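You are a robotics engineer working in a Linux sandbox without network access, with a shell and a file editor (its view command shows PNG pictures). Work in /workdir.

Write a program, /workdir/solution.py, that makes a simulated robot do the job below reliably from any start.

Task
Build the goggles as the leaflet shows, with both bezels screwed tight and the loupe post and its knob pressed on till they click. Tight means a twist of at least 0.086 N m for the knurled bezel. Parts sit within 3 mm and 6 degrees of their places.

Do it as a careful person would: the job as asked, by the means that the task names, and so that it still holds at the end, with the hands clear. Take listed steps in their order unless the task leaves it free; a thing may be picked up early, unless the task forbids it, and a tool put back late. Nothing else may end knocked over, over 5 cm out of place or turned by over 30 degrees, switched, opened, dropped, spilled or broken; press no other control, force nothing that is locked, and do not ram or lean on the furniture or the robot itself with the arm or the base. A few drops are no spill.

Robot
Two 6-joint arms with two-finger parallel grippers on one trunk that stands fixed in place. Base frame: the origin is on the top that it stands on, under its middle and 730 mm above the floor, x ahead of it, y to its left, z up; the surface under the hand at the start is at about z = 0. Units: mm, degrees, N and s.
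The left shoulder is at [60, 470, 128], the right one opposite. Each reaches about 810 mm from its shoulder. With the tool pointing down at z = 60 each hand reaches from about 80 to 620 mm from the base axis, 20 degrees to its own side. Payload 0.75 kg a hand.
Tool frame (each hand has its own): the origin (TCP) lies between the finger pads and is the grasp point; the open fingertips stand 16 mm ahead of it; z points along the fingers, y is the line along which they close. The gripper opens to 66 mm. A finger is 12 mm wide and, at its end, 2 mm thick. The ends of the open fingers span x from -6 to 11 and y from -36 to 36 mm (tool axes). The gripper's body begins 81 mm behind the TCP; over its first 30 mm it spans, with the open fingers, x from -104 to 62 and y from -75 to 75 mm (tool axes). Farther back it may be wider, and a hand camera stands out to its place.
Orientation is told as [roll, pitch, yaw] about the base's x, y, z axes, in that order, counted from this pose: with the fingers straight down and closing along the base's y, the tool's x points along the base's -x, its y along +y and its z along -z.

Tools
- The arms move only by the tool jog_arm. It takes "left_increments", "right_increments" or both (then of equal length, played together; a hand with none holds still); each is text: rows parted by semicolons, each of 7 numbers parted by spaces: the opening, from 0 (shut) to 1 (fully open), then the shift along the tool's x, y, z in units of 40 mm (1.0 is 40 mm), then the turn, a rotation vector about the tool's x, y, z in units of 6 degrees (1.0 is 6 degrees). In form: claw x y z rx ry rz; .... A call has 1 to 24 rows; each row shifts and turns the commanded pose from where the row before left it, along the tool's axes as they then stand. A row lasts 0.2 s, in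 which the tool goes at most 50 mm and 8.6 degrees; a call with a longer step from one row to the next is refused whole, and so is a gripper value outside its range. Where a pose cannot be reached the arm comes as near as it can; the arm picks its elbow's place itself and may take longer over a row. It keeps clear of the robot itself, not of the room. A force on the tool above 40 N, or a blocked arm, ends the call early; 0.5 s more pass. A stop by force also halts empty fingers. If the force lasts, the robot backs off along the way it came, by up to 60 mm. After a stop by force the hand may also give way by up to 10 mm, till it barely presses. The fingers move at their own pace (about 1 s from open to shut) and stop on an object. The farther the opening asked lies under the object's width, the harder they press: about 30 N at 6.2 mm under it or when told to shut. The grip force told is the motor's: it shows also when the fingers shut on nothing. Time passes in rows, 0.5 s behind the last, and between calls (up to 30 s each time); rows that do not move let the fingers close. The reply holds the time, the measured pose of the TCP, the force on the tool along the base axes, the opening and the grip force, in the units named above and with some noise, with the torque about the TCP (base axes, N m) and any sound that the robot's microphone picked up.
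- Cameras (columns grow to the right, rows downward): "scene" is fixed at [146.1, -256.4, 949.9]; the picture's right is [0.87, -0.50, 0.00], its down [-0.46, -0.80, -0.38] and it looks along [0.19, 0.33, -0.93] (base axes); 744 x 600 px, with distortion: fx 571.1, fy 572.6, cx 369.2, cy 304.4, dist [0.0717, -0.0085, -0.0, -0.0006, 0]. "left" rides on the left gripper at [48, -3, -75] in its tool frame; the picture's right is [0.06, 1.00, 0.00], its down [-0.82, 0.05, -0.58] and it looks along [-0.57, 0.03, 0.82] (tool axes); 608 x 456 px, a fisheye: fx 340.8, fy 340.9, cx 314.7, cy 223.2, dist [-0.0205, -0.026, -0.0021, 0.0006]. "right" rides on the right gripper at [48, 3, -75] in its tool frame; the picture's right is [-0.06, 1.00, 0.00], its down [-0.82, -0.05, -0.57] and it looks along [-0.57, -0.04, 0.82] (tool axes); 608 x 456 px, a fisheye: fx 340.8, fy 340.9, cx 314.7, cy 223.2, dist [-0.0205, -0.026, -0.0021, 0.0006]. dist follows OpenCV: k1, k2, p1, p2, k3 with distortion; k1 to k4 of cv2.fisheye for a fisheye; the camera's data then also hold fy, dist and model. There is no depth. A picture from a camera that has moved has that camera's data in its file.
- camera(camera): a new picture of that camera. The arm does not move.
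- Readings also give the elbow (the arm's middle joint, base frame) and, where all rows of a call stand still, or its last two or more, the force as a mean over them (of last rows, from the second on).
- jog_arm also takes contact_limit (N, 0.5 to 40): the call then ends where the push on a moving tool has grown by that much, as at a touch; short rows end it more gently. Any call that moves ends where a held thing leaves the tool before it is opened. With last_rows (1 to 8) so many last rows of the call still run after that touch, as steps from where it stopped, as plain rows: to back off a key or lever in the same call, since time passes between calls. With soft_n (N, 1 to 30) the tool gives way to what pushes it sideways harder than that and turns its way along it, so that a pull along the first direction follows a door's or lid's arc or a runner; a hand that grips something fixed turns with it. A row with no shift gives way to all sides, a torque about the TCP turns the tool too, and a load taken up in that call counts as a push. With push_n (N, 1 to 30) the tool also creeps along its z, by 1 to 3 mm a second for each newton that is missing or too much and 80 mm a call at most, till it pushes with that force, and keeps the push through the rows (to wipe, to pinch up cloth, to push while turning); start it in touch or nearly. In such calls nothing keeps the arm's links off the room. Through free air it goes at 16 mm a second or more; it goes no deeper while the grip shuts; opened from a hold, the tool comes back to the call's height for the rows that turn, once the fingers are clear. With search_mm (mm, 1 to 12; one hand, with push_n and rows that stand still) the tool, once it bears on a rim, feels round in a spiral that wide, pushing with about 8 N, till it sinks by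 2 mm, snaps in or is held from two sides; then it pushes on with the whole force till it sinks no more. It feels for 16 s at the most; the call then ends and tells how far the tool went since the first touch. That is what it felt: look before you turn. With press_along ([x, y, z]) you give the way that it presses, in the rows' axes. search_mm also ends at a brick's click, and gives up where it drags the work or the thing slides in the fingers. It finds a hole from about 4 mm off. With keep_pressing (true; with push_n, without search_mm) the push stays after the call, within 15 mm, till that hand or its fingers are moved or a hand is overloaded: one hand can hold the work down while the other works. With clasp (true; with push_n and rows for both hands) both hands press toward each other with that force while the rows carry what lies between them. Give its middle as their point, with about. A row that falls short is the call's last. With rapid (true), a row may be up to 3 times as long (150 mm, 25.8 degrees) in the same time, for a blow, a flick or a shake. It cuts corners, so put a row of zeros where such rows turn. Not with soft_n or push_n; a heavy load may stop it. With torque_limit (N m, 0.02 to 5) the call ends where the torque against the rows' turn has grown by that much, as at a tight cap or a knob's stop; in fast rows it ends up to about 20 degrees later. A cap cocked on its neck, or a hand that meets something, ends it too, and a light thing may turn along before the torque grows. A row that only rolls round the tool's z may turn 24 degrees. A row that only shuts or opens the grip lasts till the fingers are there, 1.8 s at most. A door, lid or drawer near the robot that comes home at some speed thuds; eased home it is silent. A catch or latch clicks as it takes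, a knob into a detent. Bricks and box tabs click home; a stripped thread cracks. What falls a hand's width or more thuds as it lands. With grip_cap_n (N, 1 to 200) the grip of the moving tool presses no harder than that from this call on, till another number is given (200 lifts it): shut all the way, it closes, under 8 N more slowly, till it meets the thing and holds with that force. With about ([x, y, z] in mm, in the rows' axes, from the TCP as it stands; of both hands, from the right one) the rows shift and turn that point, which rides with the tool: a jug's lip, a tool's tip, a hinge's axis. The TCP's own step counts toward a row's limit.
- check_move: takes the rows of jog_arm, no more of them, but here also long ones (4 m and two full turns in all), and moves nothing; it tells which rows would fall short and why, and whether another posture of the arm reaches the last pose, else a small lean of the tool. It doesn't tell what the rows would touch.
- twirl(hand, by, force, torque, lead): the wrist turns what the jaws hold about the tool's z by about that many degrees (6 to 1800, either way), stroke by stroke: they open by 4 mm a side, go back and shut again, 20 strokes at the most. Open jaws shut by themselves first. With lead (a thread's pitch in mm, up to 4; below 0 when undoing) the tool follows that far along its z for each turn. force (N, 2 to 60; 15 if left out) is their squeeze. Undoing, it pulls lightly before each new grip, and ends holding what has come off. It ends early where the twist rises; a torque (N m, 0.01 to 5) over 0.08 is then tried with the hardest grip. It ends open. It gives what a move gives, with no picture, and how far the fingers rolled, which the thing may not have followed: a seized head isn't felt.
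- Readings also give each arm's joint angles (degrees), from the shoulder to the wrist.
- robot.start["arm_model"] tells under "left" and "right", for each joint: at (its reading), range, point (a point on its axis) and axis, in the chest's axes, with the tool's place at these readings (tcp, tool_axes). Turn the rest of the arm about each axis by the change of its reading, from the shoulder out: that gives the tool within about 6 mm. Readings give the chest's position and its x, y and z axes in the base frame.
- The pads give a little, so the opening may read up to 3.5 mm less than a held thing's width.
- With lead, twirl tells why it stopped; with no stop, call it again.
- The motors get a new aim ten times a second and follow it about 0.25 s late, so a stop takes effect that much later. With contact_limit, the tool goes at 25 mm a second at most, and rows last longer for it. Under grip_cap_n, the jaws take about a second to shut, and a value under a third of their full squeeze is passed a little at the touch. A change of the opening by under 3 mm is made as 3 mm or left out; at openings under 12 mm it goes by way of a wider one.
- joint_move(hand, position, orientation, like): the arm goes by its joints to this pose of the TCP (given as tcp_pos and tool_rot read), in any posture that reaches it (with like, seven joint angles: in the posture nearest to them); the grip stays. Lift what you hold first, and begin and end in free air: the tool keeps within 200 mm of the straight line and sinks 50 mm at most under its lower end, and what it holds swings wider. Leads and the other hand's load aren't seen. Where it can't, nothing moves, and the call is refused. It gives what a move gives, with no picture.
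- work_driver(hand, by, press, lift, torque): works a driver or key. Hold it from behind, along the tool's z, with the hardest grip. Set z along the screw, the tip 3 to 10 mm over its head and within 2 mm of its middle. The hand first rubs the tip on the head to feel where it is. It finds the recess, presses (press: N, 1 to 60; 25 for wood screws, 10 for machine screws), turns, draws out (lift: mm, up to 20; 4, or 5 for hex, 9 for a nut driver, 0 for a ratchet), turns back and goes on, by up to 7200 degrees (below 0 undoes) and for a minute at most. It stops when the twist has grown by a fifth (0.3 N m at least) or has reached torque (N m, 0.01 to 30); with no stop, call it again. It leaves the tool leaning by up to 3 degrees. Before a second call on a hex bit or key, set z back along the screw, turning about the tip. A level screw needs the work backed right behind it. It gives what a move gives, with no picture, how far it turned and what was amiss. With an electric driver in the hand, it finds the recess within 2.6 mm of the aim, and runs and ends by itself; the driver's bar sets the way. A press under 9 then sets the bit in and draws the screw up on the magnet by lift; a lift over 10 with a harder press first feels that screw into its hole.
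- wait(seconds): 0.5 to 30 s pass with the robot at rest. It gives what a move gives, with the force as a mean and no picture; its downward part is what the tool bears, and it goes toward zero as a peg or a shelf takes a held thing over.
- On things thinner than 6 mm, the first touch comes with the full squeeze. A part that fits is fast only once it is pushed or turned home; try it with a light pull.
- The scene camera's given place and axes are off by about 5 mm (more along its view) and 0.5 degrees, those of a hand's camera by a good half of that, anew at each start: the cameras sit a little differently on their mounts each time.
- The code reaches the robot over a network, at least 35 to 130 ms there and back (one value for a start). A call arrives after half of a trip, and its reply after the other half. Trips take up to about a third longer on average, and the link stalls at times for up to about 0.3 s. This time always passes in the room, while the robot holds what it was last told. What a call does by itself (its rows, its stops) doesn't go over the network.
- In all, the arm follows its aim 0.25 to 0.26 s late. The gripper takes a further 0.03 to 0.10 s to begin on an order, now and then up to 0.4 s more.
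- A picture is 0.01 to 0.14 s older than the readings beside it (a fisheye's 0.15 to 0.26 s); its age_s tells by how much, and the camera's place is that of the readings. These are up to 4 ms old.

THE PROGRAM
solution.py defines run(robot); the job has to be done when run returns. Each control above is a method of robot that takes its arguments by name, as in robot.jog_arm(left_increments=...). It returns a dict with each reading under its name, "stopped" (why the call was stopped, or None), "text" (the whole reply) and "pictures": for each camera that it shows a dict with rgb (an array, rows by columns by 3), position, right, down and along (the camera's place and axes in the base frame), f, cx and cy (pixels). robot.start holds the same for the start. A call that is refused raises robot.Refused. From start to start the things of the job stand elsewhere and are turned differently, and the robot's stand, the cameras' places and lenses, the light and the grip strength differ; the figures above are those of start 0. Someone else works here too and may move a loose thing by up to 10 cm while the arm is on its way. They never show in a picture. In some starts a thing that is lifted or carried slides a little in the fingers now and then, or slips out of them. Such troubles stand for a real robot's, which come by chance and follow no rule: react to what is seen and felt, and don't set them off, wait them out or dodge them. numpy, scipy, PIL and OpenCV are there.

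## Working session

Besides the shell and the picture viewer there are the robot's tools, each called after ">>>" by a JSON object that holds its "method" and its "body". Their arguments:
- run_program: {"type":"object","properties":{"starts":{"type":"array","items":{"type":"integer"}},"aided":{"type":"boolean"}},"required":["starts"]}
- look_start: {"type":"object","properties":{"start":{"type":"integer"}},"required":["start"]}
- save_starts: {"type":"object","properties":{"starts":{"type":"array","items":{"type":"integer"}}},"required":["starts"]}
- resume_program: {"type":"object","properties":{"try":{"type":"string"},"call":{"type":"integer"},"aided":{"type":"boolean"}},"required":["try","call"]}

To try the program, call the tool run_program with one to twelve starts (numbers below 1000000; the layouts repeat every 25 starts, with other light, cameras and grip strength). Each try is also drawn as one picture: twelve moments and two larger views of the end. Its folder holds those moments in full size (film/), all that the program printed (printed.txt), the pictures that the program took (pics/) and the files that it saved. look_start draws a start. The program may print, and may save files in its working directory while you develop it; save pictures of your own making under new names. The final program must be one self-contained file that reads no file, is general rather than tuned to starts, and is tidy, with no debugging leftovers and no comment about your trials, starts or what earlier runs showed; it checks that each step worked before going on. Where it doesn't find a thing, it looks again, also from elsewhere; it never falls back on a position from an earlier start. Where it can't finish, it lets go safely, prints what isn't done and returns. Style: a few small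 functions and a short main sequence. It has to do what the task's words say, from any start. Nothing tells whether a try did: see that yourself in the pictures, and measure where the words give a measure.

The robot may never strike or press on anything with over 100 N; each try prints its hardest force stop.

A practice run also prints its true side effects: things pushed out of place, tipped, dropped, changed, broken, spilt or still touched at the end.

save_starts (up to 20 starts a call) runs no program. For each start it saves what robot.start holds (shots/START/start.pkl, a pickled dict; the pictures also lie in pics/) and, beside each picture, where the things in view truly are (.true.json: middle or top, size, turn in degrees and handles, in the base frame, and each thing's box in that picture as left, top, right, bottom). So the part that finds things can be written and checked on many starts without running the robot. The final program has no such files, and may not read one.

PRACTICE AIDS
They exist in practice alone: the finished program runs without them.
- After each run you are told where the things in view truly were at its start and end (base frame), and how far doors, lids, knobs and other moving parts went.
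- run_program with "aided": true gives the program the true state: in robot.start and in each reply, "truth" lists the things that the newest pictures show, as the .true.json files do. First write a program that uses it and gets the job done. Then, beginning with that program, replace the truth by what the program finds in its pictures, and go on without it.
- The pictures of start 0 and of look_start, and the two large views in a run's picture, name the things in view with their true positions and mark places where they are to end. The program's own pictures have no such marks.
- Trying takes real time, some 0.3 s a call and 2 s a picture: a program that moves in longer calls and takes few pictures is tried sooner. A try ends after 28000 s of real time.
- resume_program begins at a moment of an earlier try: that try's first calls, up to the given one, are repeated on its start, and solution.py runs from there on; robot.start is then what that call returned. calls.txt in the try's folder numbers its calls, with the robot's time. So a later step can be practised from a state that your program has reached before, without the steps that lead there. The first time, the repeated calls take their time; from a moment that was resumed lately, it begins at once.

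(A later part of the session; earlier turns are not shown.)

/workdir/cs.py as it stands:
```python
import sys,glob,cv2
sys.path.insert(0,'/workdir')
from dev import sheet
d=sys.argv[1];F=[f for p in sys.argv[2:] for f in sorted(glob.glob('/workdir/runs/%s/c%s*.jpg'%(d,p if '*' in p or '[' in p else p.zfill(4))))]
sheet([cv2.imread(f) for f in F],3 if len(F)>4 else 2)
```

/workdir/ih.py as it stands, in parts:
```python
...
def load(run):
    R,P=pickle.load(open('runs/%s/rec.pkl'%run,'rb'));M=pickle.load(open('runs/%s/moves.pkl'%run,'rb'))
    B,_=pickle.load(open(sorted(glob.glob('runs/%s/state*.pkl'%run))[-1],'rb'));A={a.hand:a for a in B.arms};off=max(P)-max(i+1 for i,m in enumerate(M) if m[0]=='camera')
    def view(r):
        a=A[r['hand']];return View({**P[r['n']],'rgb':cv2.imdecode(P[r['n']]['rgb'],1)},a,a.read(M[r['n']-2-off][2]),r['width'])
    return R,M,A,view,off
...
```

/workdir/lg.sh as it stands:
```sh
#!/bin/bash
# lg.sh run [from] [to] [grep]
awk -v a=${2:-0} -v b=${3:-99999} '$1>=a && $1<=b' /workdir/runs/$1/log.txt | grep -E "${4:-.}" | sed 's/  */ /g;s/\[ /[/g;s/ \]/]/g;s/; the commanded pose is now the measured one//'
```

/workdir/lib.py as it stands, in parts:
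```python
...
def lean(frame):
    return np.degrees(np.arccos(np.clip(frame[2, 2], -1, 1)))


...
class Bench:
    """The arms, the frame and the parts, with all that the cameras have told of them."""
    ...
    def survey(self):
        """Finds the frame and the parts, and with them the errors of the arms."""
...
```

```bash
cd /workdir; ./lg.sh 038_start2005 0 200 | head -50; echo; ./lg.sh 038_start2001 0 99999 | awk '/== 3/{f=1} f' | head -50
```

```text
50 survey frame [322 13 9] green l [349 -164 19] orange [411 222 19] cog fre [413 -107 19] cross f [345 267 19] left be [189 249 7] right b [182 -124 6] loupe p [438 -32 9] large l [427 84 9] small l [473 175 9] knob [485 40 9]
50 [-1.02 -0.37 -0.37 2.36 2.33 -0.59] [-0.42 -0.09 0.19 3.07 -0.98 3.97]
50 == 0 green lens t=223
50 plan green lens lean 0>0 ('right', 'hold 20', ['yaw 27 tilt 20 side 0', 'yaw 60 tilt 20 side 0']) 1s
56 see green lens 0.71 moved [-1.28 0.62 0.05 -0.04 -0.13 2.94] own [0.01 -0.07 0.79 0.19 -1.69]
58 settle 1 [0.97 -0.09 2.02] ang [0.05 -0.12 0.12] F 1.9
60 see green lens 0.75 moved [0.13 0.06 0.04 -0.06 0.02 -1.59] own [-0.05 0.06 0.46 -0.5 0.15]
73 settle 13 [0.02 -0.73 -0.72] ang [-1.86 -1.62 -1.15] F 0.2
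77 inhand 0.74 w 45.8 [1.04 0.31 1.3 0.64 1.46 -0.] at [4.07 -0.03 15.44]
82 inhand 0.8 w 45.8 [-0.13 -0.01 -0. 0.04 0.02 -0.] at [4.19 0.02 15.39]
82 see frame 0.38 moved [-0.46 0.39 0.02 0.07 -0.04 0.06] own [6.06 -1.08 0.13 -0.35 -1.29]
85 settle 2 [-0.01 0.18 -0.3] ang [-0.18 0.05 -0.11] F 3.3
93 see frame 0.38 moved [-0.16 -0.29 0.1 -0.05 -0.05 -0.24] own [6.27 -1.27 -0.62 -0.08 -0.63]
93 see frame 0.47 moved [0.05 0.18 0.06 0.01 0.02 0.08] own [0.17 -0.46 -0.83 -0.42 0.35]
93 INSPECT green lens 0.68 thru 0.09 [2.4 4.12 10.82 0.] [1.16 2.1 4.12 10.39 -3.01]
93 PINCH (np.float64(0.0), np.float64(78.0), 37.5) 156.95 60 46.6
100 see frame 0.41 moved [1.24 0.12 -0.11 -0. -0.05 0.17] own [0.07 -0.98 -1.48 0.21 0.21]
113 settle 12 [0.29 0.34 0.04] ang [-0.12 -0.04 -0.22] F -0.8
122 see frame 0.47 moved [-0.13 -1.51 0.01 -0. 0.02 0.05] own [-0. -0.04 0.64 -0.68 0.11]
122 see frame 0.49 moved [0.02 0.01 -0.05 0.01 0. -0.03] own [-0.04 -0.08 -0.23 0.2 0.04]
122 INSPECT green lens 0.66 thru 0.21 [2.01 6.5 1.46 0.] [0.59 1.92 6.5 -0.8 1.22]
122 PINCH (np.float64(0.0), np.float64(78.0), 37.5) 168.29 60 46.6
128 see frame 0.5 moved [-0.22 0.13 -0.06 -0.02 -0.01 0.06] own [-0.07 -0.03 -0.05 -0.15 0.22]
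142 settle 13 [-0.46 0.04 -0.59] ang [-0.25 0.12 -0.17] F -0.6
151 see frame 0.51 moved [0.04 -0.7 0.04 -0. -0.01 0.03] own [-0.22 0.68 1.03 -0.13 0.36]
151 see frame 0.48 moved [-0.1 0. -0.03 0.03 0.02 -0.07] own [-0.11 -0.58 -0.54 0.11 0.14]
151 INSPECT green lens 0.69 thru 0.17 [2.62 4.21 8.1 0.] [0.71 2.52 4.21 7.9 -1.8]
151 PINCH (np.float64(0.0), np.float64(78.0), 37.5) 165.3 60 46.6
157 see frame 0.47 moved [-0.09 0.04 0.04 -0.03 -0.02 0.02] own [0.08 -0.66 -0.77 -0.41 0.01]
161 settle 3 [-0.28 -0.05 0.35] ang [0.1 -0. -0.17] F 1.6
170 see frame 0.48 moved [-0.79 -7.12 -0.03 0.02 0.03 0.63] own [7.1 0.26 -0.01 -0.13 0.16]
170 see frame 0.49 moved [-0.06 -0.11 0.04 0.02 0.02 -0.05] own [-0.02 0.04 0.36 0.12 -0.05]
170 INSPECT green lens 0.73 thru 0.19 [2.8 3.28 9. 0.] [0.9 2.65 3.28 7.98 -4.15]
170 PINCH (np.float64(0.0), np.float64(78.0), 37.5) 157.95 60 46.6
176 see frame 0.45 moved [0.06 0.02 0.05 -0.04 -0.03 0.02] own [0.21 -0.52 -0.61 0.15 -0.3]
187 settle 10 [0.11 0.29 0.24] ang [-0.29 0.19 -0.3] F 0.6
196 see frame 0.49 moved [-0.12 -0.74 -0.04 0. -0.02 0.11] own [0. -0.21 -0.06 -0.37 0.08]
196 see frame 0.48 moved [-0.14 -0.13 -0.01 0.01 0.02 -0.04] own [-0.21 -0.58 -0.34 0.14 0.27]
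196 INSPECT green lens 0.78 thru 0.18 [2.8 3.1 9.46 0.] [1.17 2.54 3.1 8.07 -4.93]
196 not done green lens
196 == 0 green lens t=487

215 == 3 cross fret t=554
215 plan cross fret lean 0>0 ('left', 'hold 0', ['yaw -48 tilt 0 side 0', 'yaw -48 tilt 0 side -0']) 1s
222 see cross fret 0.82 moved [0.83 0.05 0.16 -0. -0.02 -0.22] own [-0.08 0.06 0.51 0.03 -0.3]
225 settle 2 [-0.59 0.05 -0.4] ang [0.24 0.22 0.12] F 1.1
227 see cross fret 0.72 moved [0.03 -0. 0.08 0.01 -0. 0.03] own [-0.1 0.06 0.39 0.15 -0.]
240 settle 13 [-0.64 0.63 -0.39] ang [-0.04 -0.8 0.14] F -1.7
244 inhand 0.7 w 46.4 [1.11 -0.44 0.03 -0.03 -0.04 0.01] at [2.25 0.03 16.]
247 DROP phase 2 at [344.11 146.88 79.39]
249 TROUBLE lib.Trouble: dropped
255 == 3 cross fret t=630
255 LOCATE cross fret [342.84 148.42 64.91]
269 study [342.84 148.42 64.91] -> 0.8 [348.61 191.85 13.42] 6.03 16s
269 found [348.21 192.39 11.13] 0.17 loose [([343.0, 192.0, 13.0], 5)]
269 plan cross fret lean 0>0 ('left', 'hold 0', ['yaw -47 tilt 0 side -0', 'yaw -48 tilt 0 side -0']) 1s
275 see cross fret 0.73 moved [-0.34 0.76 -0.1 -0.09 0.11 1.25] own [0.24 -0.27 2.13 1.58 -0.77]
277 settle 1 [0.5 0.22 0.82] ang [0.11 0.12 -0.02] F 2.1
279 see cross fret 0.63 moved [-0.11 0.42 0.26 0.05 -0.01 0.04] own [0.19 -0.33 1.92 1.2 -0.98]
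284 settle 5 [0.24 -0.28 2.99] ang [-0.11 -1.55 0.42] F 16.8
284 TROUBLE lib.Trouble: the left hand meets something
290 == 3 cross fret t=741
290 plan cross fret lean 0>0 ('left', 'hold 0', ['yaw -45 tilt 0 side -0', 'yaw -48 tilt 0 side -0']) 1s
297 see cross fret 0.7 moved [-0.01 0.31 -0.27 -0.05 0.01 -0.13] own [0.24 -0.24 1.91 1.28 -0.73]
300 settle 2 [-0.71 -0.12 0.03] ang [0.01 -0.19 -0.1] F 1.4
302 see cross fret 0.63 moved [-0.08 0.3 0.25 0.05 -0.01 0.08] own [0.2 -0.42 1.8 1.26 -1.12]
307 settle 5 [-0.1 -0.58 2.9] ang [-0.12 -1.57 0.77] F 16.5
307 TROUBLE lib.Trouble: the left hand meets something
313 == 3 cross fret t=784
313 plan cross fret lean 0>0 ('left', 'hold 0', ['yaw -46 tilt 0 side -0', 'yaw -48 tilt 0 side -0']) 1s
319 see cross fret 0.7 moved [-0.13 0.17 -0.26 -0.05 0.01 -0.16] own [0.2 -0.2 1.67 1.45 -0.54]
322 settle 2 [-0.28 0.04 0.16] ang [-0.01 0.2 -0.18] F 2.4
324 see cross fret 0.64 moved [0.02 0.32 0.22 0.05 -0.01 0.1] own [0.23 -0.28 1.49 1.27 -1.15]
329 settle 5 [0.88 -0.08 2.67] ang [0.05 -1.18 0.72] F 14.4
329 TROUBLE lib.Trouble: the left hand meets something
335 == 3 cross fret t=830
335 plan cross fret lean 0>0 ('left', 'hold 0', ['yaw -46 tilt 0 side -0', 'yaw -48 tilt 0 side -0']) 1s
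342 see cross fret 0.71 moved [0.08 0.22 -0.21 -0.05 0.01 -0.08] own [0.2 -0.2 1.79 1.25 -0.73]
343 settle 0 [0.61 -0.68 2.9] ang [-0.01 -0.01 -0.25] F 1.8
345 see cross fret 0.64 moved [-0.15 0.3 0.22 0.05 -0.01 0.09] own [0.03 -0.26 1.42 1.15 -0.95]
352 settle 7 [-0.29 -0.9 2.28] ang [0.06 -1.68 0.82] F 15.9
352 TROUBLE lib.Trouble: the left hand meets something
358 == 3 cross fret t=881
358 plan cross fret lean 0>0 ('left', 'hold 0', ['yaw -46 tilt 0 side -0', 'yaw -48 tilt 0 side -0']) 1s
364 see cross fret 0.68 moved [0.07 0.07 -0.26 -0.05 0. -0.05] own [0.18 -0.19 1.52 1.28 -0.69]
373 settle 8 [-0.48 0.01 -0.84] ang [-0.04 0.18 -0.02] F 0.2
375 see cross fret 0.64 moved [-0.06 0.17 0.18 0.05 -0.02 0.12] own [0.07 -0.34 1.07 1.34 -1.14]
383 settle 8 [0.4 -1.03 2.23] ang [0.13 -1.49 0.4] F 14.8
383 TROUBLE lib.Trouble: the left hand meets something
389 == 3 cross fret t=951
389 plan cross fret lean 0>0 ('left', 'hold 0', ['yaw -45 tilt 0 side -0', 'yaw -48 tilt 0 side -0']) 1s
396 see cross fret 0.68 moved [-0.04 -0.05 -0.17 -0.05 0.02 -0.19] own [0.17 -0.18 1.56 1.34 -0.7]
```

```bash
cd /workdir; ./lg.sh 038_start2000 0 99999 | grep -E "==|TROUBLE|DROP|found|plan|!|study" | head -90
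```

```text
50 == 0 green lens t=193
50 plan green lens lean 0>0 ('right', 'hold 14', ['yaw 46 tilt 14 side -0', 'yaw 60 tilt 14 side -0']) 0s
71 DROP phase 2 at [322.42 50.87 75.86]
73 TROUBLE lib.Trouble: dropped
79 == 0 green lens t=277
94 study [322.2 50.64 60.31] -> 0.45 [315.88 11.66 40.62] 6.75 19s
159 study [458 -222 15] -> 0.15 [441.85 -218.26 18.2] 21.93 7s
173 study [430 -178 15] -> 0.18 [407.61 -138.04 36.95] 68.1 8s
187 study [238 -258 15] -> 0.24 [195.16 -210.53 25.55] 76.47 9s
201 study [558 -226 15] -> 0.29 [589.41 -179.27 30.38] 61.82 8s
215 study [318.69 10.35 45.] -> 0.76 [330.01 -4.8 47.71] 1.8 13s
215 found [329.43 -4.82 48.07] 0.33 loose [([336.0, -4.0, 47.0], 0)]
215 plan green lens lean 0>0 ('left', 'hold 0', ['yaw -50 tilt 0 side 0', 'yaw -60 tilt 0 side -0']) 1s
239 ! left stopped in row 5 (left hand): the held thing left the tool None []
240 TROUBLE lib.Trouble: stopped in row 5 (left hand): the held thing left the tool
246 == 0 green lens t=719
260 study [319.85 89.32 72.42] -> 0.73 [321.84 77.15 46.27] 4.39 21s
260 found [321.48 77.45 48.49] 0.47 loose [([328.0, 78.0, 47.0], 0)]
260 plan green lens lean 0>0 ('left', 'hold 0', ['yaw -78 tilt 0 side -0', 'yaw -60 tilt 0 side -0']) 1s
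299 == 1 orange lens t=849
299 plan orange lens lean 0>0 ('left', 'hold 0', ['yaw -36 tilt 0 side 0', 'yaw -61 tilt 0 side -0']) 1s
324 ! left stopped in row 5 (left hand): the held thing left the tool None []
325 TROUBLE lib.Trouble: stopped in row 5 (left hand): the held thing left the tool
331 == 1 orange lens t=901
346 study [409.94 218.89 48.12] -> 0.81 [413.46 225.4 20.31] 1.52 9s
346 found [413.92 225.46 21.34] 0.03 loose [([420.0, 226.0, 21.0], 0)]
346 plan orange lens lean 0>0 ('left', 'hold 0', ['yaw -35 tilt 0 side 0', 'yaw -61 tilt 0 side -0']) 1s
383 == 2 cog fret t=1011
383 plan cog fret lean 0>0 ('right', 'hold 14', ['yaw 60 tilt 14 side 0', 'yaw 59 tilt 14 side -0']) 1s
403 DROP phase 2 at [333.21 50.8 98.]
405 TROUBLE lib.Trouble: dropped
411 == 2 cog fret t=1061
426 study [333.38 50.33 82.53] -> 0.56 [352.12 11.47 32.36] 64.06 20s
490 study [434 306 15] -> 0.24 [449.58 327.68 32.45] 65.19 10s
505 study [358 2 15] -> 0.62 [350.66 10.39 34.79] 63.15 15s
505 found [352.28 11.16 31.99] 62.95 loose [([359.0, 12.0, 31.0], 63)]
505 plan cog fret lean 63>0 None 0s
505 plan cog fret lean 63>0 None 0s
505 plan cog fret lean 63>12 ('left', 'hold 40', ['yaw -3 tilt -22 side -9', 'yaw -24 tilt 28 side -0']) 1s
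533 == 2 cog fret t=1387
547 study [234.1 50.25 14.98] -> 0.82 [232.11 50.69 11.53] 0.58 10s
547 found [232.1 51.33 11.06] 0.01 loose [([239.0, 52.0, 11.0], 0)]
547 plan cog fret lean 0>0 ('left', 'hold 0', ['yaw -72 tilt -0 side -0', 'yaw -61 tilt 0 side 0']) 1s
568 ! left stopped in row 5 (left hand): the held thing left the tool None []
569 TROUBLE lib.Trouble: stopped in row 5 (left hand): the held thing left the tool
575 == 2 cog fret t=1483
589 study [320.25 90.93 65.12] -> 0.56 [288.17 77.26 31.61] 61.61 17s
653 study [434 306 15] -> 0.21 [447.14 318.75 23.93] 73.23 10s
667 study [282 82 15] -> 0.61 [288.17 77.06 31.79] 61.27 14s
667 found [287.9 77.5 31.77] 61.76 loose [([294.0, 78.0, 31.0], 62)]
667 plan cog fret lean 62>0 ('left', 'hold 26', ['yaw -154 tilt -36 side 3', 'yaw -73 tilt 26 side 0']) 0s
684 ! left stopped in row 5 (left hand): the held thing left the tool None []
685 ! left stopped (left hand): the held thing left the tool None []
685 TROUBLE lib.Trouble: stopped (left hand): the held thing left the tool
691 == 2 cog fret t=1772
704 study [286.05 75.66 122.14] -> 0.78 [282.94 52.06 10.94] 0.75 23s
704 found [283.18 51.54 10.98] 0.04 loose [([290.0, 52.0, 11.0], 0)]
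704 plan cog fret lean 0>0 ('left', 'hold 0', ['yaw 85 tilt -0 side -0', 'yaw -49 tilt 0 side -0']) 1s
711 TROUBLE lib.Trouble: the left hand meets something
717 == 2 cog fret t=1862
717 plan cog fret lean 0>0 ('left', 'hold 0', ['yaw 85 tilt 0 side -0', 'yaw -49 tilt 0 side -0']) 1s
725 TROUBLE lib.Trouble: the left hand meets something
731 == 2 cog fret t=1894
731 plan cog fret lean 0>0 ('left', 'hold 0', ['yaw 85 tilt 0 side -0', 'yaw -49 tilt 0 side -0']) 1s
738 TROUBLE lib.Trouble: the left hand meets something
744 == 2 cog fret t=1920
744 plan cog fret lean 0>0 ('left', 'hold 0', ['yaw 85 tilt 0 side -0', 'yaw -49 tilt 0 side -0']) 1s
752 TROUBLE lib.Trouble: the left hand meets something
758 == 2 cog fret t=1952
758 plan cog fret lean 0>0 ('left', 'hold 0', ['yaw 85 tilt 0 side -0', 'yaw -49 tilt 0 side -0']) 1s
765 TROUBLE lib.Trouble: the left hand meets something
771 == 2 cog fret t=1978
771 plan cog fret lean 0>0 ('left', 'hold 0', ['yaw 85 tilt 0 side -0', 'yaw -49 tilt 0 side -0']) 1s
779 TROUBLE lib.Trouble: the left hand meets something
785 == 2 cog fret t=2005
785 plan cog fret lean 0>0 ('left', 'hold 0', ['yaw 85 tilt 0 side -0', 'yaw -49 tilt 0 side -0']) 1s
792 TROUBLE lib.Trouble: the left hand meets something
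798 == 2 cog fret t=2031
798 plan cog fret lean 0>0 ('left', 'hold 0', ['yaw 85 tilt 0 side -0', 'yaw -49 tilt 0 side -0']) 1s
806 TROUBLE lib.Trouble: the left hand meets something
```

```bash
cd /workdir; python cs.py 038_start2005 '0077_held*' '0082_held*' '0082_see*' '009[0-3]_sits*' '0122_sits*'; ls runs/038_start2005/state* | head
```

```text
runs/038_start2005/state0050.pkl
runs/038_start2005/state0196.pkl
runs/038_start2005/state0295.pkl
runs/038_start2005/state0406.pkl
runs/038_start2005/state0532.pkl
runs/038_start2005/state0649.pkl
runs/038_start2005/state0785.pkl
runs/038_start2005/state0882.pkl
runs/038_start2005/state1014.pkl
runs/038_start2005/state1141.pkl
```

View /workdir/pics/m.png

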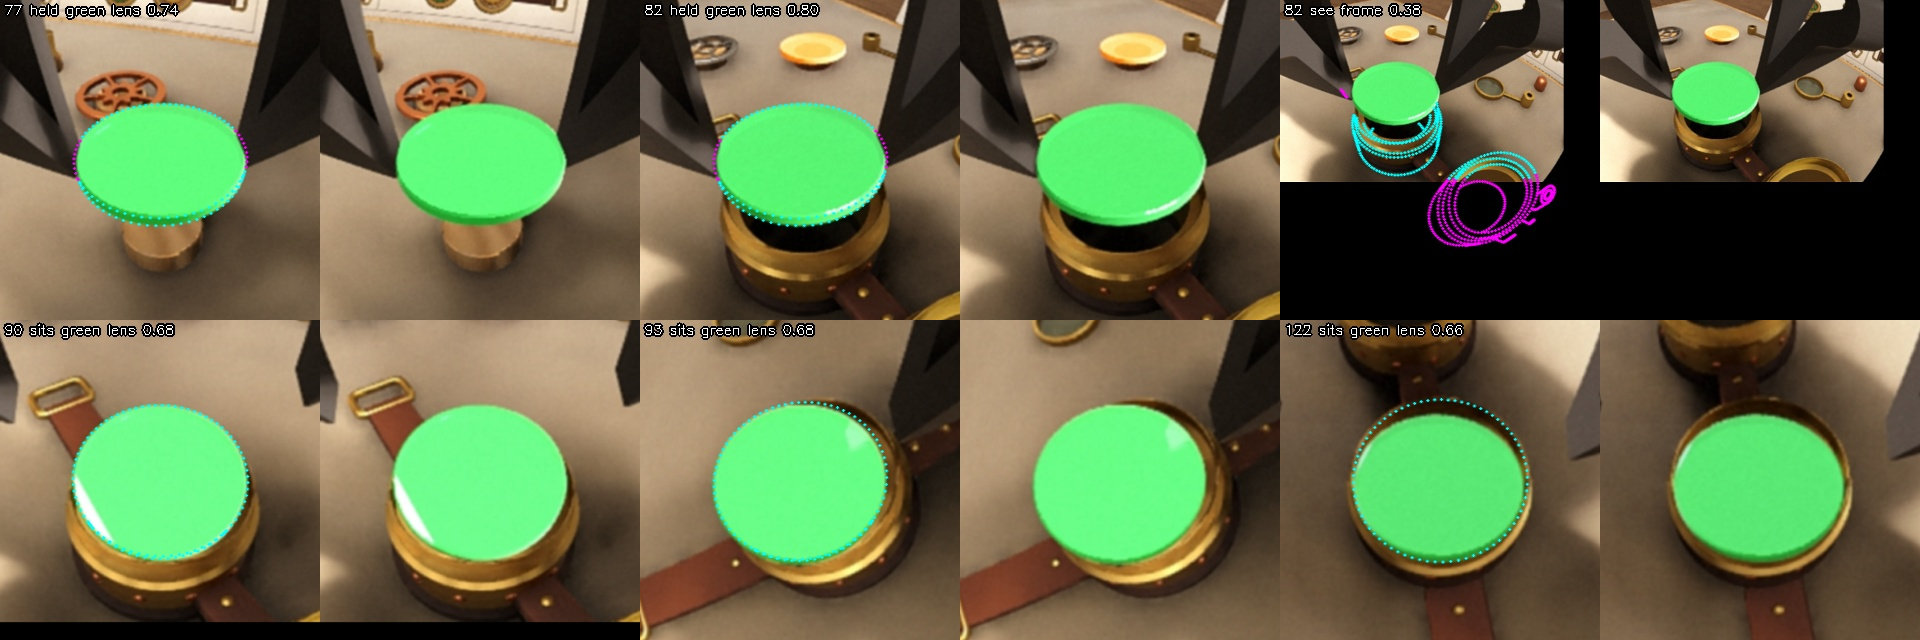

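```bash
cd /workdir; cat dev.py | head -80; cat harness.py | head -40; ls runs/013_start0 runs/038_start2001 | head -30; cat t15.py
```

```text
import sys,pickle,time,glob,json,os
sys.path.insert(0,'/workdir')
from lib import *
import lib
np.set_printoptions(precision=2,suppress=True,linewidth=200)
def overlay(view,items,centre=None,half=None,size=500,raw=None):
    """items: (shape, seen pose[, cover]); crop about camera-frame point centre, half in mm; rotated 180"""
    if centre is None: c=np.array([304,228.]);h=304
    else: c=view.pixels(np.array(centre,float));h=half*341/norm(centre)
    k=size/(2*h);M=np.array([[-k,0,size/2+k*c[0]],[0,-k,size/2+k*c[1]]])
    im=cv2.warpAffine(np.uint8(view.rgb if raw is None else raw)[:,:,::-1],M,(size,size),flags=cv2.INTER_CUBIC)
    for it in items:
        sh,T=it[:2];eye=inv(T)[:3,3];P,D=sh.edges(eye)
        if len(it)>2 and it[2]: P=P[~it[2].hides(P,eye)]
        X=place(T,P);ok=view.shows(X)
        for u,o in zip(view.pixels(X)@M[:,:2].T+M[:,2],ok): cv2.circle(im,tuple(np.rint(u*8).astype(int).tolist()),7,(255,255,0) if o else (255,0,255),-1,cv2.LINE_AA,3)
    return im
def sheet(ims,cols,path='/workdir/pics/m.png'):
    ims=list(ims)
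    while len(ims)%cols: ims.append(0*ims[0])
    cv2.imwrite(path,np.vstack([np.hstack(ims[i:i+cols]) for i in range(0,len(ims),cols)]))
def label(im,s):
    cv2.putText(im,s,(4,14),0,.45,(0,0,0),3);cv2.putText(im,s,(4,14),0,.45,(255,255,255),1);return im
class Rec:
    """robot proxy that records calls"""
    def __init__(s,robot,n0=0): s._r=robot;s.start=robot.start;s.Refused=robot.Refused;s.log=[];s.n=n0
    def __getattr__(s,k):
        f=getattr(s._r,k)
        def g(**kw):
            t=time.time();r=f(**kw);r['real']=time.time()-t;s.n+=1;s.log.append((k,kw,pack(r)));return r
        return g
    def truth(s,part):
        for k,kw,x in s.log[::-1][:12]:
            t=x.get('truth') or []
            T=[(t['centre'],t.get('tilt')) for t in (t['things'] if isinstance(t,dict) else t) if 'size' in t and t['name'].endswith(part.name.replace('left ','').replace('right ',''))]
            if T: return T
    def dump(s,path='calls.pkl'): pickle.dump((pack(s.start),s.log),open(path,'wb'))
def pack(r):
    r={k:v for k,v in r.items() if k not in('left','right','scene')}
    if r.get('pictures'): r['pictures']={h:{**p,'rgb':cv2.imencode('.png',p['rgb'])[1]} for h,p in r['pictures'].items()}
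    return r
def unpack(r):
    if r.get('pictures'): r={**r,'pictures':{h:{**p,'rgb':cv2.imdecode(p['rgb'],1)} for h,p in r['pictures'].items()}}
    return r
class Replay:
    class Refused(Exception): pass
    def __init__(s,path): st,s.log=pickle.load(open(path,'rb'));s.start=unpack(st);s.n=0
    def __getattr__(s,k):
        def g(**kw):
            if s.n>=len(s.log) or s.log[s.n][0]!=k: raise EOFError('replay ends at %d'%s.n)
            s.n+=1;return unpack(s.log[s.n-1][2])
        return g
def truth(n):
    T={}
    for c in ['scene','left','right']:
        for t in json.load(open(f'/workdir/shots/{n%25}/pics/000_{c}.true.json'))['things']:
            if 'size' in t: T[t['name'],tuple(t['centre'])]=t
    return list(T.values())
"""dev: truth-guided survey, state saving for resume"""
from collect import *
from boot import KIND,true_pose
import re
LOG=open('log.txt','a')
def say(*a): print(*[np.round(x,2) if isinstance(x,(float,np.floating)) else x for x in a],file=LOG,flush=True)
class W: pass
def survey(robot):
    n=int(re.search(r'start(\d+)',os.getcwd()).group(1));w=W();A,V=collect(robot)
    for a in A: a.find_mount([v for v in V if v.arm is a][::2])
    tt=[t for t in truth(n) if t['name'] in KIND];tt.sort(key=lambda t:t['name']!='goggle frame')
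    for rnd,half in enumerate((40,14,5,4)):
        M=[]
        for k,t in enumerate(tt if rnd else tt[:1]):
            sh=getattr(lib,KIND[t['name']]);tl=10 if t['tilt'] else .1
            m=Landmark(true_pose(t),[1,1,2 if t['tilt'] else .2,tl,tl,1]);M.append(m);m.name=t['name'];m.shape=sh
            g=old[k].pose if rnd>1 else m.pose;tl=3 if rnd<2 or t['tilt'] else .5
            for v in V:
                if norm(v.camera()[:3,3]-g[:3,3])>420: continue
                T,s=track(v,sh,g,half,[5,5,max(1,half/3),tl,tl,5])
                if s>.5: m.add(v,sh,T)
        calibrate(A,M,6);old=M
    w.A=A;w.L,w.R=A;w.M=M;w.P={}
    for m in M: w.P[m.name.split()[0]+(('L' if m.pose[1,3]>50 else 'R') if 'bezel' in m.name else 'k' if 'knob' in m.name else '')]=m
    return w
def save(w,robot,name):
    for a in w.A: a.robot=None
    n=int(re.search(r'start(\d+)',os.getcwd()).group(1))
    pickle.dump((w,robot.n),open(f'/workdir/state/{name}_{n}.pkl','wb'));say('SAVED',name,'call',robot.n,os.path.basename(os.getcwd()))
    for a in w.A: a.robot=robot
def restore(robot,name):
    n=int(re.search(r'start(\d+)',os.getcwd()).group(1));w,k=pickle.load(open(f'/workdir/state/{name}_{n}.pkl','rb'));r=Rec(robot,k)
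    for a in w.A: a.robot=r
    return w,r
SH=[]
def show(v,items,text,half=60,at=(0,0,0)):
    C=v.camera();it=[(i[0],inv(C)@i[1],*i[2:]) for i in items];c=place(it[0][1],np.array(at,float))
    SH.append(label(overlay(v,it,c,half,400),text));SH.append(overlay(v,[],c,half,400));sheet(SH[-16:],4,'sheet.png');sheet(SH[-16:],4)
def see(w,v,key,half=6,cover=None,shape=None,fresh=False):
    m=w.P[key];sh=shape or m.shape;T,s=track(v,sh,m.pose,half,[3,3,1,.5,.5,3],cover);d=gap(m.pose,T)
runs/013_start0:
boot.pkl
calls.pkl
calls.txt
film
film.png
pics
printed.txt
solution.py

runs/038_start2001:
c0056_see.jpg
c0060_see.jpg
c0069_held.jpg
c0074_held.jpg
c0074_see.jpg
c0085_see.jpg
c0085_sits.jpg
c0088_see.jpg
c0088_sits.jpg
c0095_see.jpg
c0099_see.jpg
c0118_study.jpg
c0121_study.jpg
c0133_see.jpg
c0137_see.jpg
c0145_held.jpg
c0150_held.jpg
c0150_see.jpg
c0161_see.jpg
from ds import *
import copy
def tell(B,q,V,c,tag):
    w,tr=study(B,q,V,c);F=tr[0][0].camera()@tr[0][1] if tr else np.eye(4)
    print(tag,q.name,'%.2f'%w,np.rint(place(inv(B.frame.mark.pose)@F,q.shape.middle)).astype(int).tolist(),int(lean(F)),np.median([tint(v,q.shape,sn) for v,sn,_ in tr],0) if tr else '',flush=True)
for s in map(int,sys.argv[1:]):
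    B,views,S,items=dataset(s);FF=pickle.load(open('state/found%d.pkl'%s,'rb'));F0=B.frame.mark.pose
    cup=place(F0,(0,0,36)) if s!=1004 else place(F0,(0,78,36))
    k=min(range(len(items)),key=lambda i:norm(np.array(items[i][1]['centre'])[:2]-cup[:2]));V=views(items[k][2])
    for q in [B.parts[i] for i in (0,1,2,3,5,6,7,8,9)]:
        if min(norm(np.array(t['centre'])[:2]-cup[:2]) for p,t,_ in items if p.shape is q.shape and (p.name==q.name or p.shape is BEZEL))>85: tell(B,q,V,cup,s)
```

```bash
cd /workdir; python cs.py 038_start2001 '025[0-9]_study*' '026*_study*' '0275_see*' '0279_see*'
```

```text
(no output)
```

View /workdir/pics/m.png

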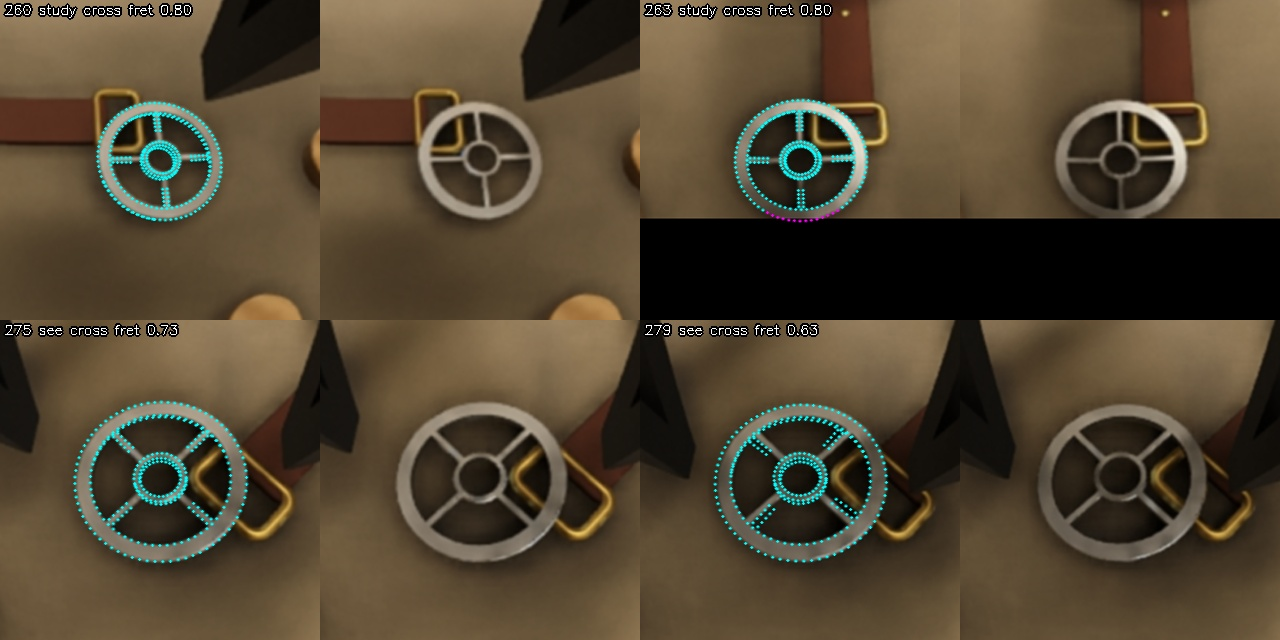

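```bash
cd /workdir; cp -r src src_038; export OMP_NUM_THREADS=1 OPENBLAS_NUM_THREADS=1; nproc; ls runs/037_start39 | head; ls runs | grep -E "^03[5-8]" | tr '\n' ' '; cat ds.py
```

```text
1
calls.txt
film
film.png
pics
printed.txt
solution.py
035_start16 035_start17 035_start19 035_start22 035_start24 035_start25 035_start26 035_start28 035_start29 035_start30 035_start32 035_start35 036_start1001 036_start1002 036_start1003 036_start1004 036_start1005 036_start1006 036_start1007 036_start17 036_start22 036_start36 036_start37 036_start38 037_start39 037_start40 037_start41 037_start42 037_start43 037_start44 037_start45 037_start46 037_start47 037_start48 037_start49 037_start50 038_start2000 038_start2001 038_start2002 038_start2003 038_start2004 038_start2005 from dev import *
def dataset(s):
    run='036_start%d'%s
    R,P=pickle.load(open('runs/%s/rec.pkl'%run,'rb'));M=pickle.load(open('runs/%s/moves.pkl'%run,'rb'));S,T=pickle.load(open('runs/%s/sets.pkl'%run,'rb'))
    B,_=pickle.load(open(sorted(glob.glob('runs/%s/state*.pkl'%run))[-1],'rb'));A={a.hand:a for a in B.arms}
    for p,q in zip(B.parts,leaflet()): p.shape,p.tints,p.grip=q.shape,q.tints,q.grip
    B.frame.shape=FRAME
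    def views(ns):
        out=[]
        for n in ns:
            if n in P:
                a=A[M[n-1][1]['camera']];r=M[n-2][2];out.append(View({**P[n],'rgb':cv2.imdecode(P[n]['rgb'],1)},a,a.read(r),r[a.hand+'_gripper_width']))
        return out
    names={'copper cog fret':'cog fret','silver cross fret':'cross fret','knurled bezel':'left bezel','copper knob':'knob'};parts={p.name:p for p in B.parts}
    items=[(parts[names.get(t['name'],t['name'])],t,S[t['name'],*np.array(t['centre'])]) for t in T if (t['name'],*np.array(t['centre'])) in S and names.get(t['name'],t['name']) in parts]
    return B,views,S,items
if __name__=='__main__':
    ims=[]
    for s in map(int,sys.argv[1:]):
        B,views,S,items=dataset(s)
        for p,t,ns in items:
            v=views(ns)[1];ims.append(label(overlay(v,[],place(inv(v.camera()),np.array(t['centre'],float)),55,200),'%d %s %d'%(s-1000,p.name[:10],t['tilt'])))
    sheet(ims,10)
```

```bash
cd /workdir; export OMP_NUM_THREADS=1 OPENBLAS_NUM_THREADS=1
cat > t16.py <<'E'
from dev import *
old=Bench.note
OUT=[]
def note(b,part,found,tracks=()):
    if sys._getframe(1).f_code.co_name=='adopt' and part is not b.frame:
        level=min(LEVELS,key=lambda z:abs(z-found[2,3]));OUT.append('%s %.1f/%.1f'%(part.name[:3]+part.name[-2:],found[2,3]-level,lean(found)))
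    old(b,part,found,tracks)
Bench.note=note
class R:
    class Refused(Exception): pass
    def __init__(s,run):
        s.M=pickle.load(open('runs/%s/moves.pkl'%run,'rb'));s.P=pickle.load(open('runs/%s/rec.pkl'%run,'rb'))[1];s.n=0
    def __getattr__(s,k):
        def g(**kw):
            assert s.M[s.n][0]==k;s.n+=1;r=dict(s.M[s.n-1][2])
            if k=='camera': p=s.P[s.n];r['pictures']={kw['camera']:{**p,'rgb':cv2.imdecode(p['rgb'],1)}}
            return r
        return g
for run in sys.argv[1:]:
    r=R(run);r.start=pickle.load(open('shots/%d/start.pkl'%(int(run.split('start')[1])%25),'rb'))
    B0,_=pickle.load(open(sorted(glob.glob('runs/%s/state*.pkl'%run))[0],'rb'))
    b=Bench(r)
    for a,a0 in zip(b.arms,B0.arms): a.axes,a.points,a.home,a.home_tool=a0.axes,a0.points,a0.home,a0.home_tool
    OUT.clear();t=time.time();b.survey();print(run,*OUT,'%.0fs'%(time.time()-t),flush=True)
E
timeout 560 python t16.py 038_start200{0,1,2,3,4,5} 035_start{16,17,19}
```

```text
038_start2000 lefel -1.7/12.2 rigel 0.0/1.1 croet 1.0/0.7 coget -0.7/0.6 larpe 0.3/0.1 smape 0.4/1.0 loust 0.0/0.7 grens -0.5/1.2 orans -0.3/0.5 knoob 0.2/3.1 45s
038_start2001 lefel 1.1/0.4 rigel 0.7/0.3 croet 0.1/0.4 coget -0.8/0.3 larpe 0.1/0.7 smape 0.1/0.8 loust 0.4/0.2 grens -0.2/1.3 orans -1.3/1.0 knoob 0.0/3.4 50s
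038_start2002 lefel -0.1/0.3 rigel -0.4/0.5 croet 0.6/0.9 coget -0.5/1.5 larpe 0.4/0.9 smape 0.1/0.9 loust -0.2/0.4 grens -0.5/2.0 orans -0.3/1.2 knoob -1.0/1.0 54s
038_start2003 lefel -0.0/0.4 rigel 0.3/0.5 croet 0.9/0.6 coget -0.6/0.3 larpe 0.6/0.5 smape 0.5/2.3 loust 0.1/0.5 grens -0.2/1.9 orans -0.8/1.5 knoob 0.4/4.3 52s
038_start2004 lefel -2.1/9.9 rigel -0.5/11.7 croet 1.5/0.2 coget -0.6/0.4 larpe 0.0/0.6 smape 1.0/1.2 loust 0.1/0.6 grens 1.2/1.2 orans 0.5/0.3 knoob 1.8/1.0 51s
038_start2005 lefel -2.1/12.7 rigel -3.8/9.7 croet -0.0/1.4 coget -1.1/1.2 larpe 0.8/0.4 smape 0.3/1.6 loust 0.1/0.7 grens 1.0/1.4 orans 0.3/1.7 knoob -0.9/3.3 54s
035_start16 lefel -1.9/14.8 rigel 0.1/0.7 croet 0.8/0.6 coget -0.9/0.7 larpe 0.1/0.3 smape -0.9/0.6 loust 0.3/0.6 grens 1.3/1.6 orans -0.5/0.6 knoob -0.6/5.1 55s
035_start17 lefel 0.9/0.1 rigel 3.7/10.7 croet 0.6/0.7 coget 0.2/0.9 larpe 0.3/0.5 smape 0.4/4.5 loust 0.4/0.4 grens 0.2/2.1 orans -0.8/0.7 knoob -0.9/5.8 52s
035_start19 lefel -0.3/0.3 rigel 0.6/0.8 croet 0.1/0.5 coget -0.9/0.8 larpe 0.2/0.6 smape 0.4/0.3 loust 0.3/0.3 grens 0.7/0.7 orans 1.0/1.7 knoob -0.9/3.3 52s
```

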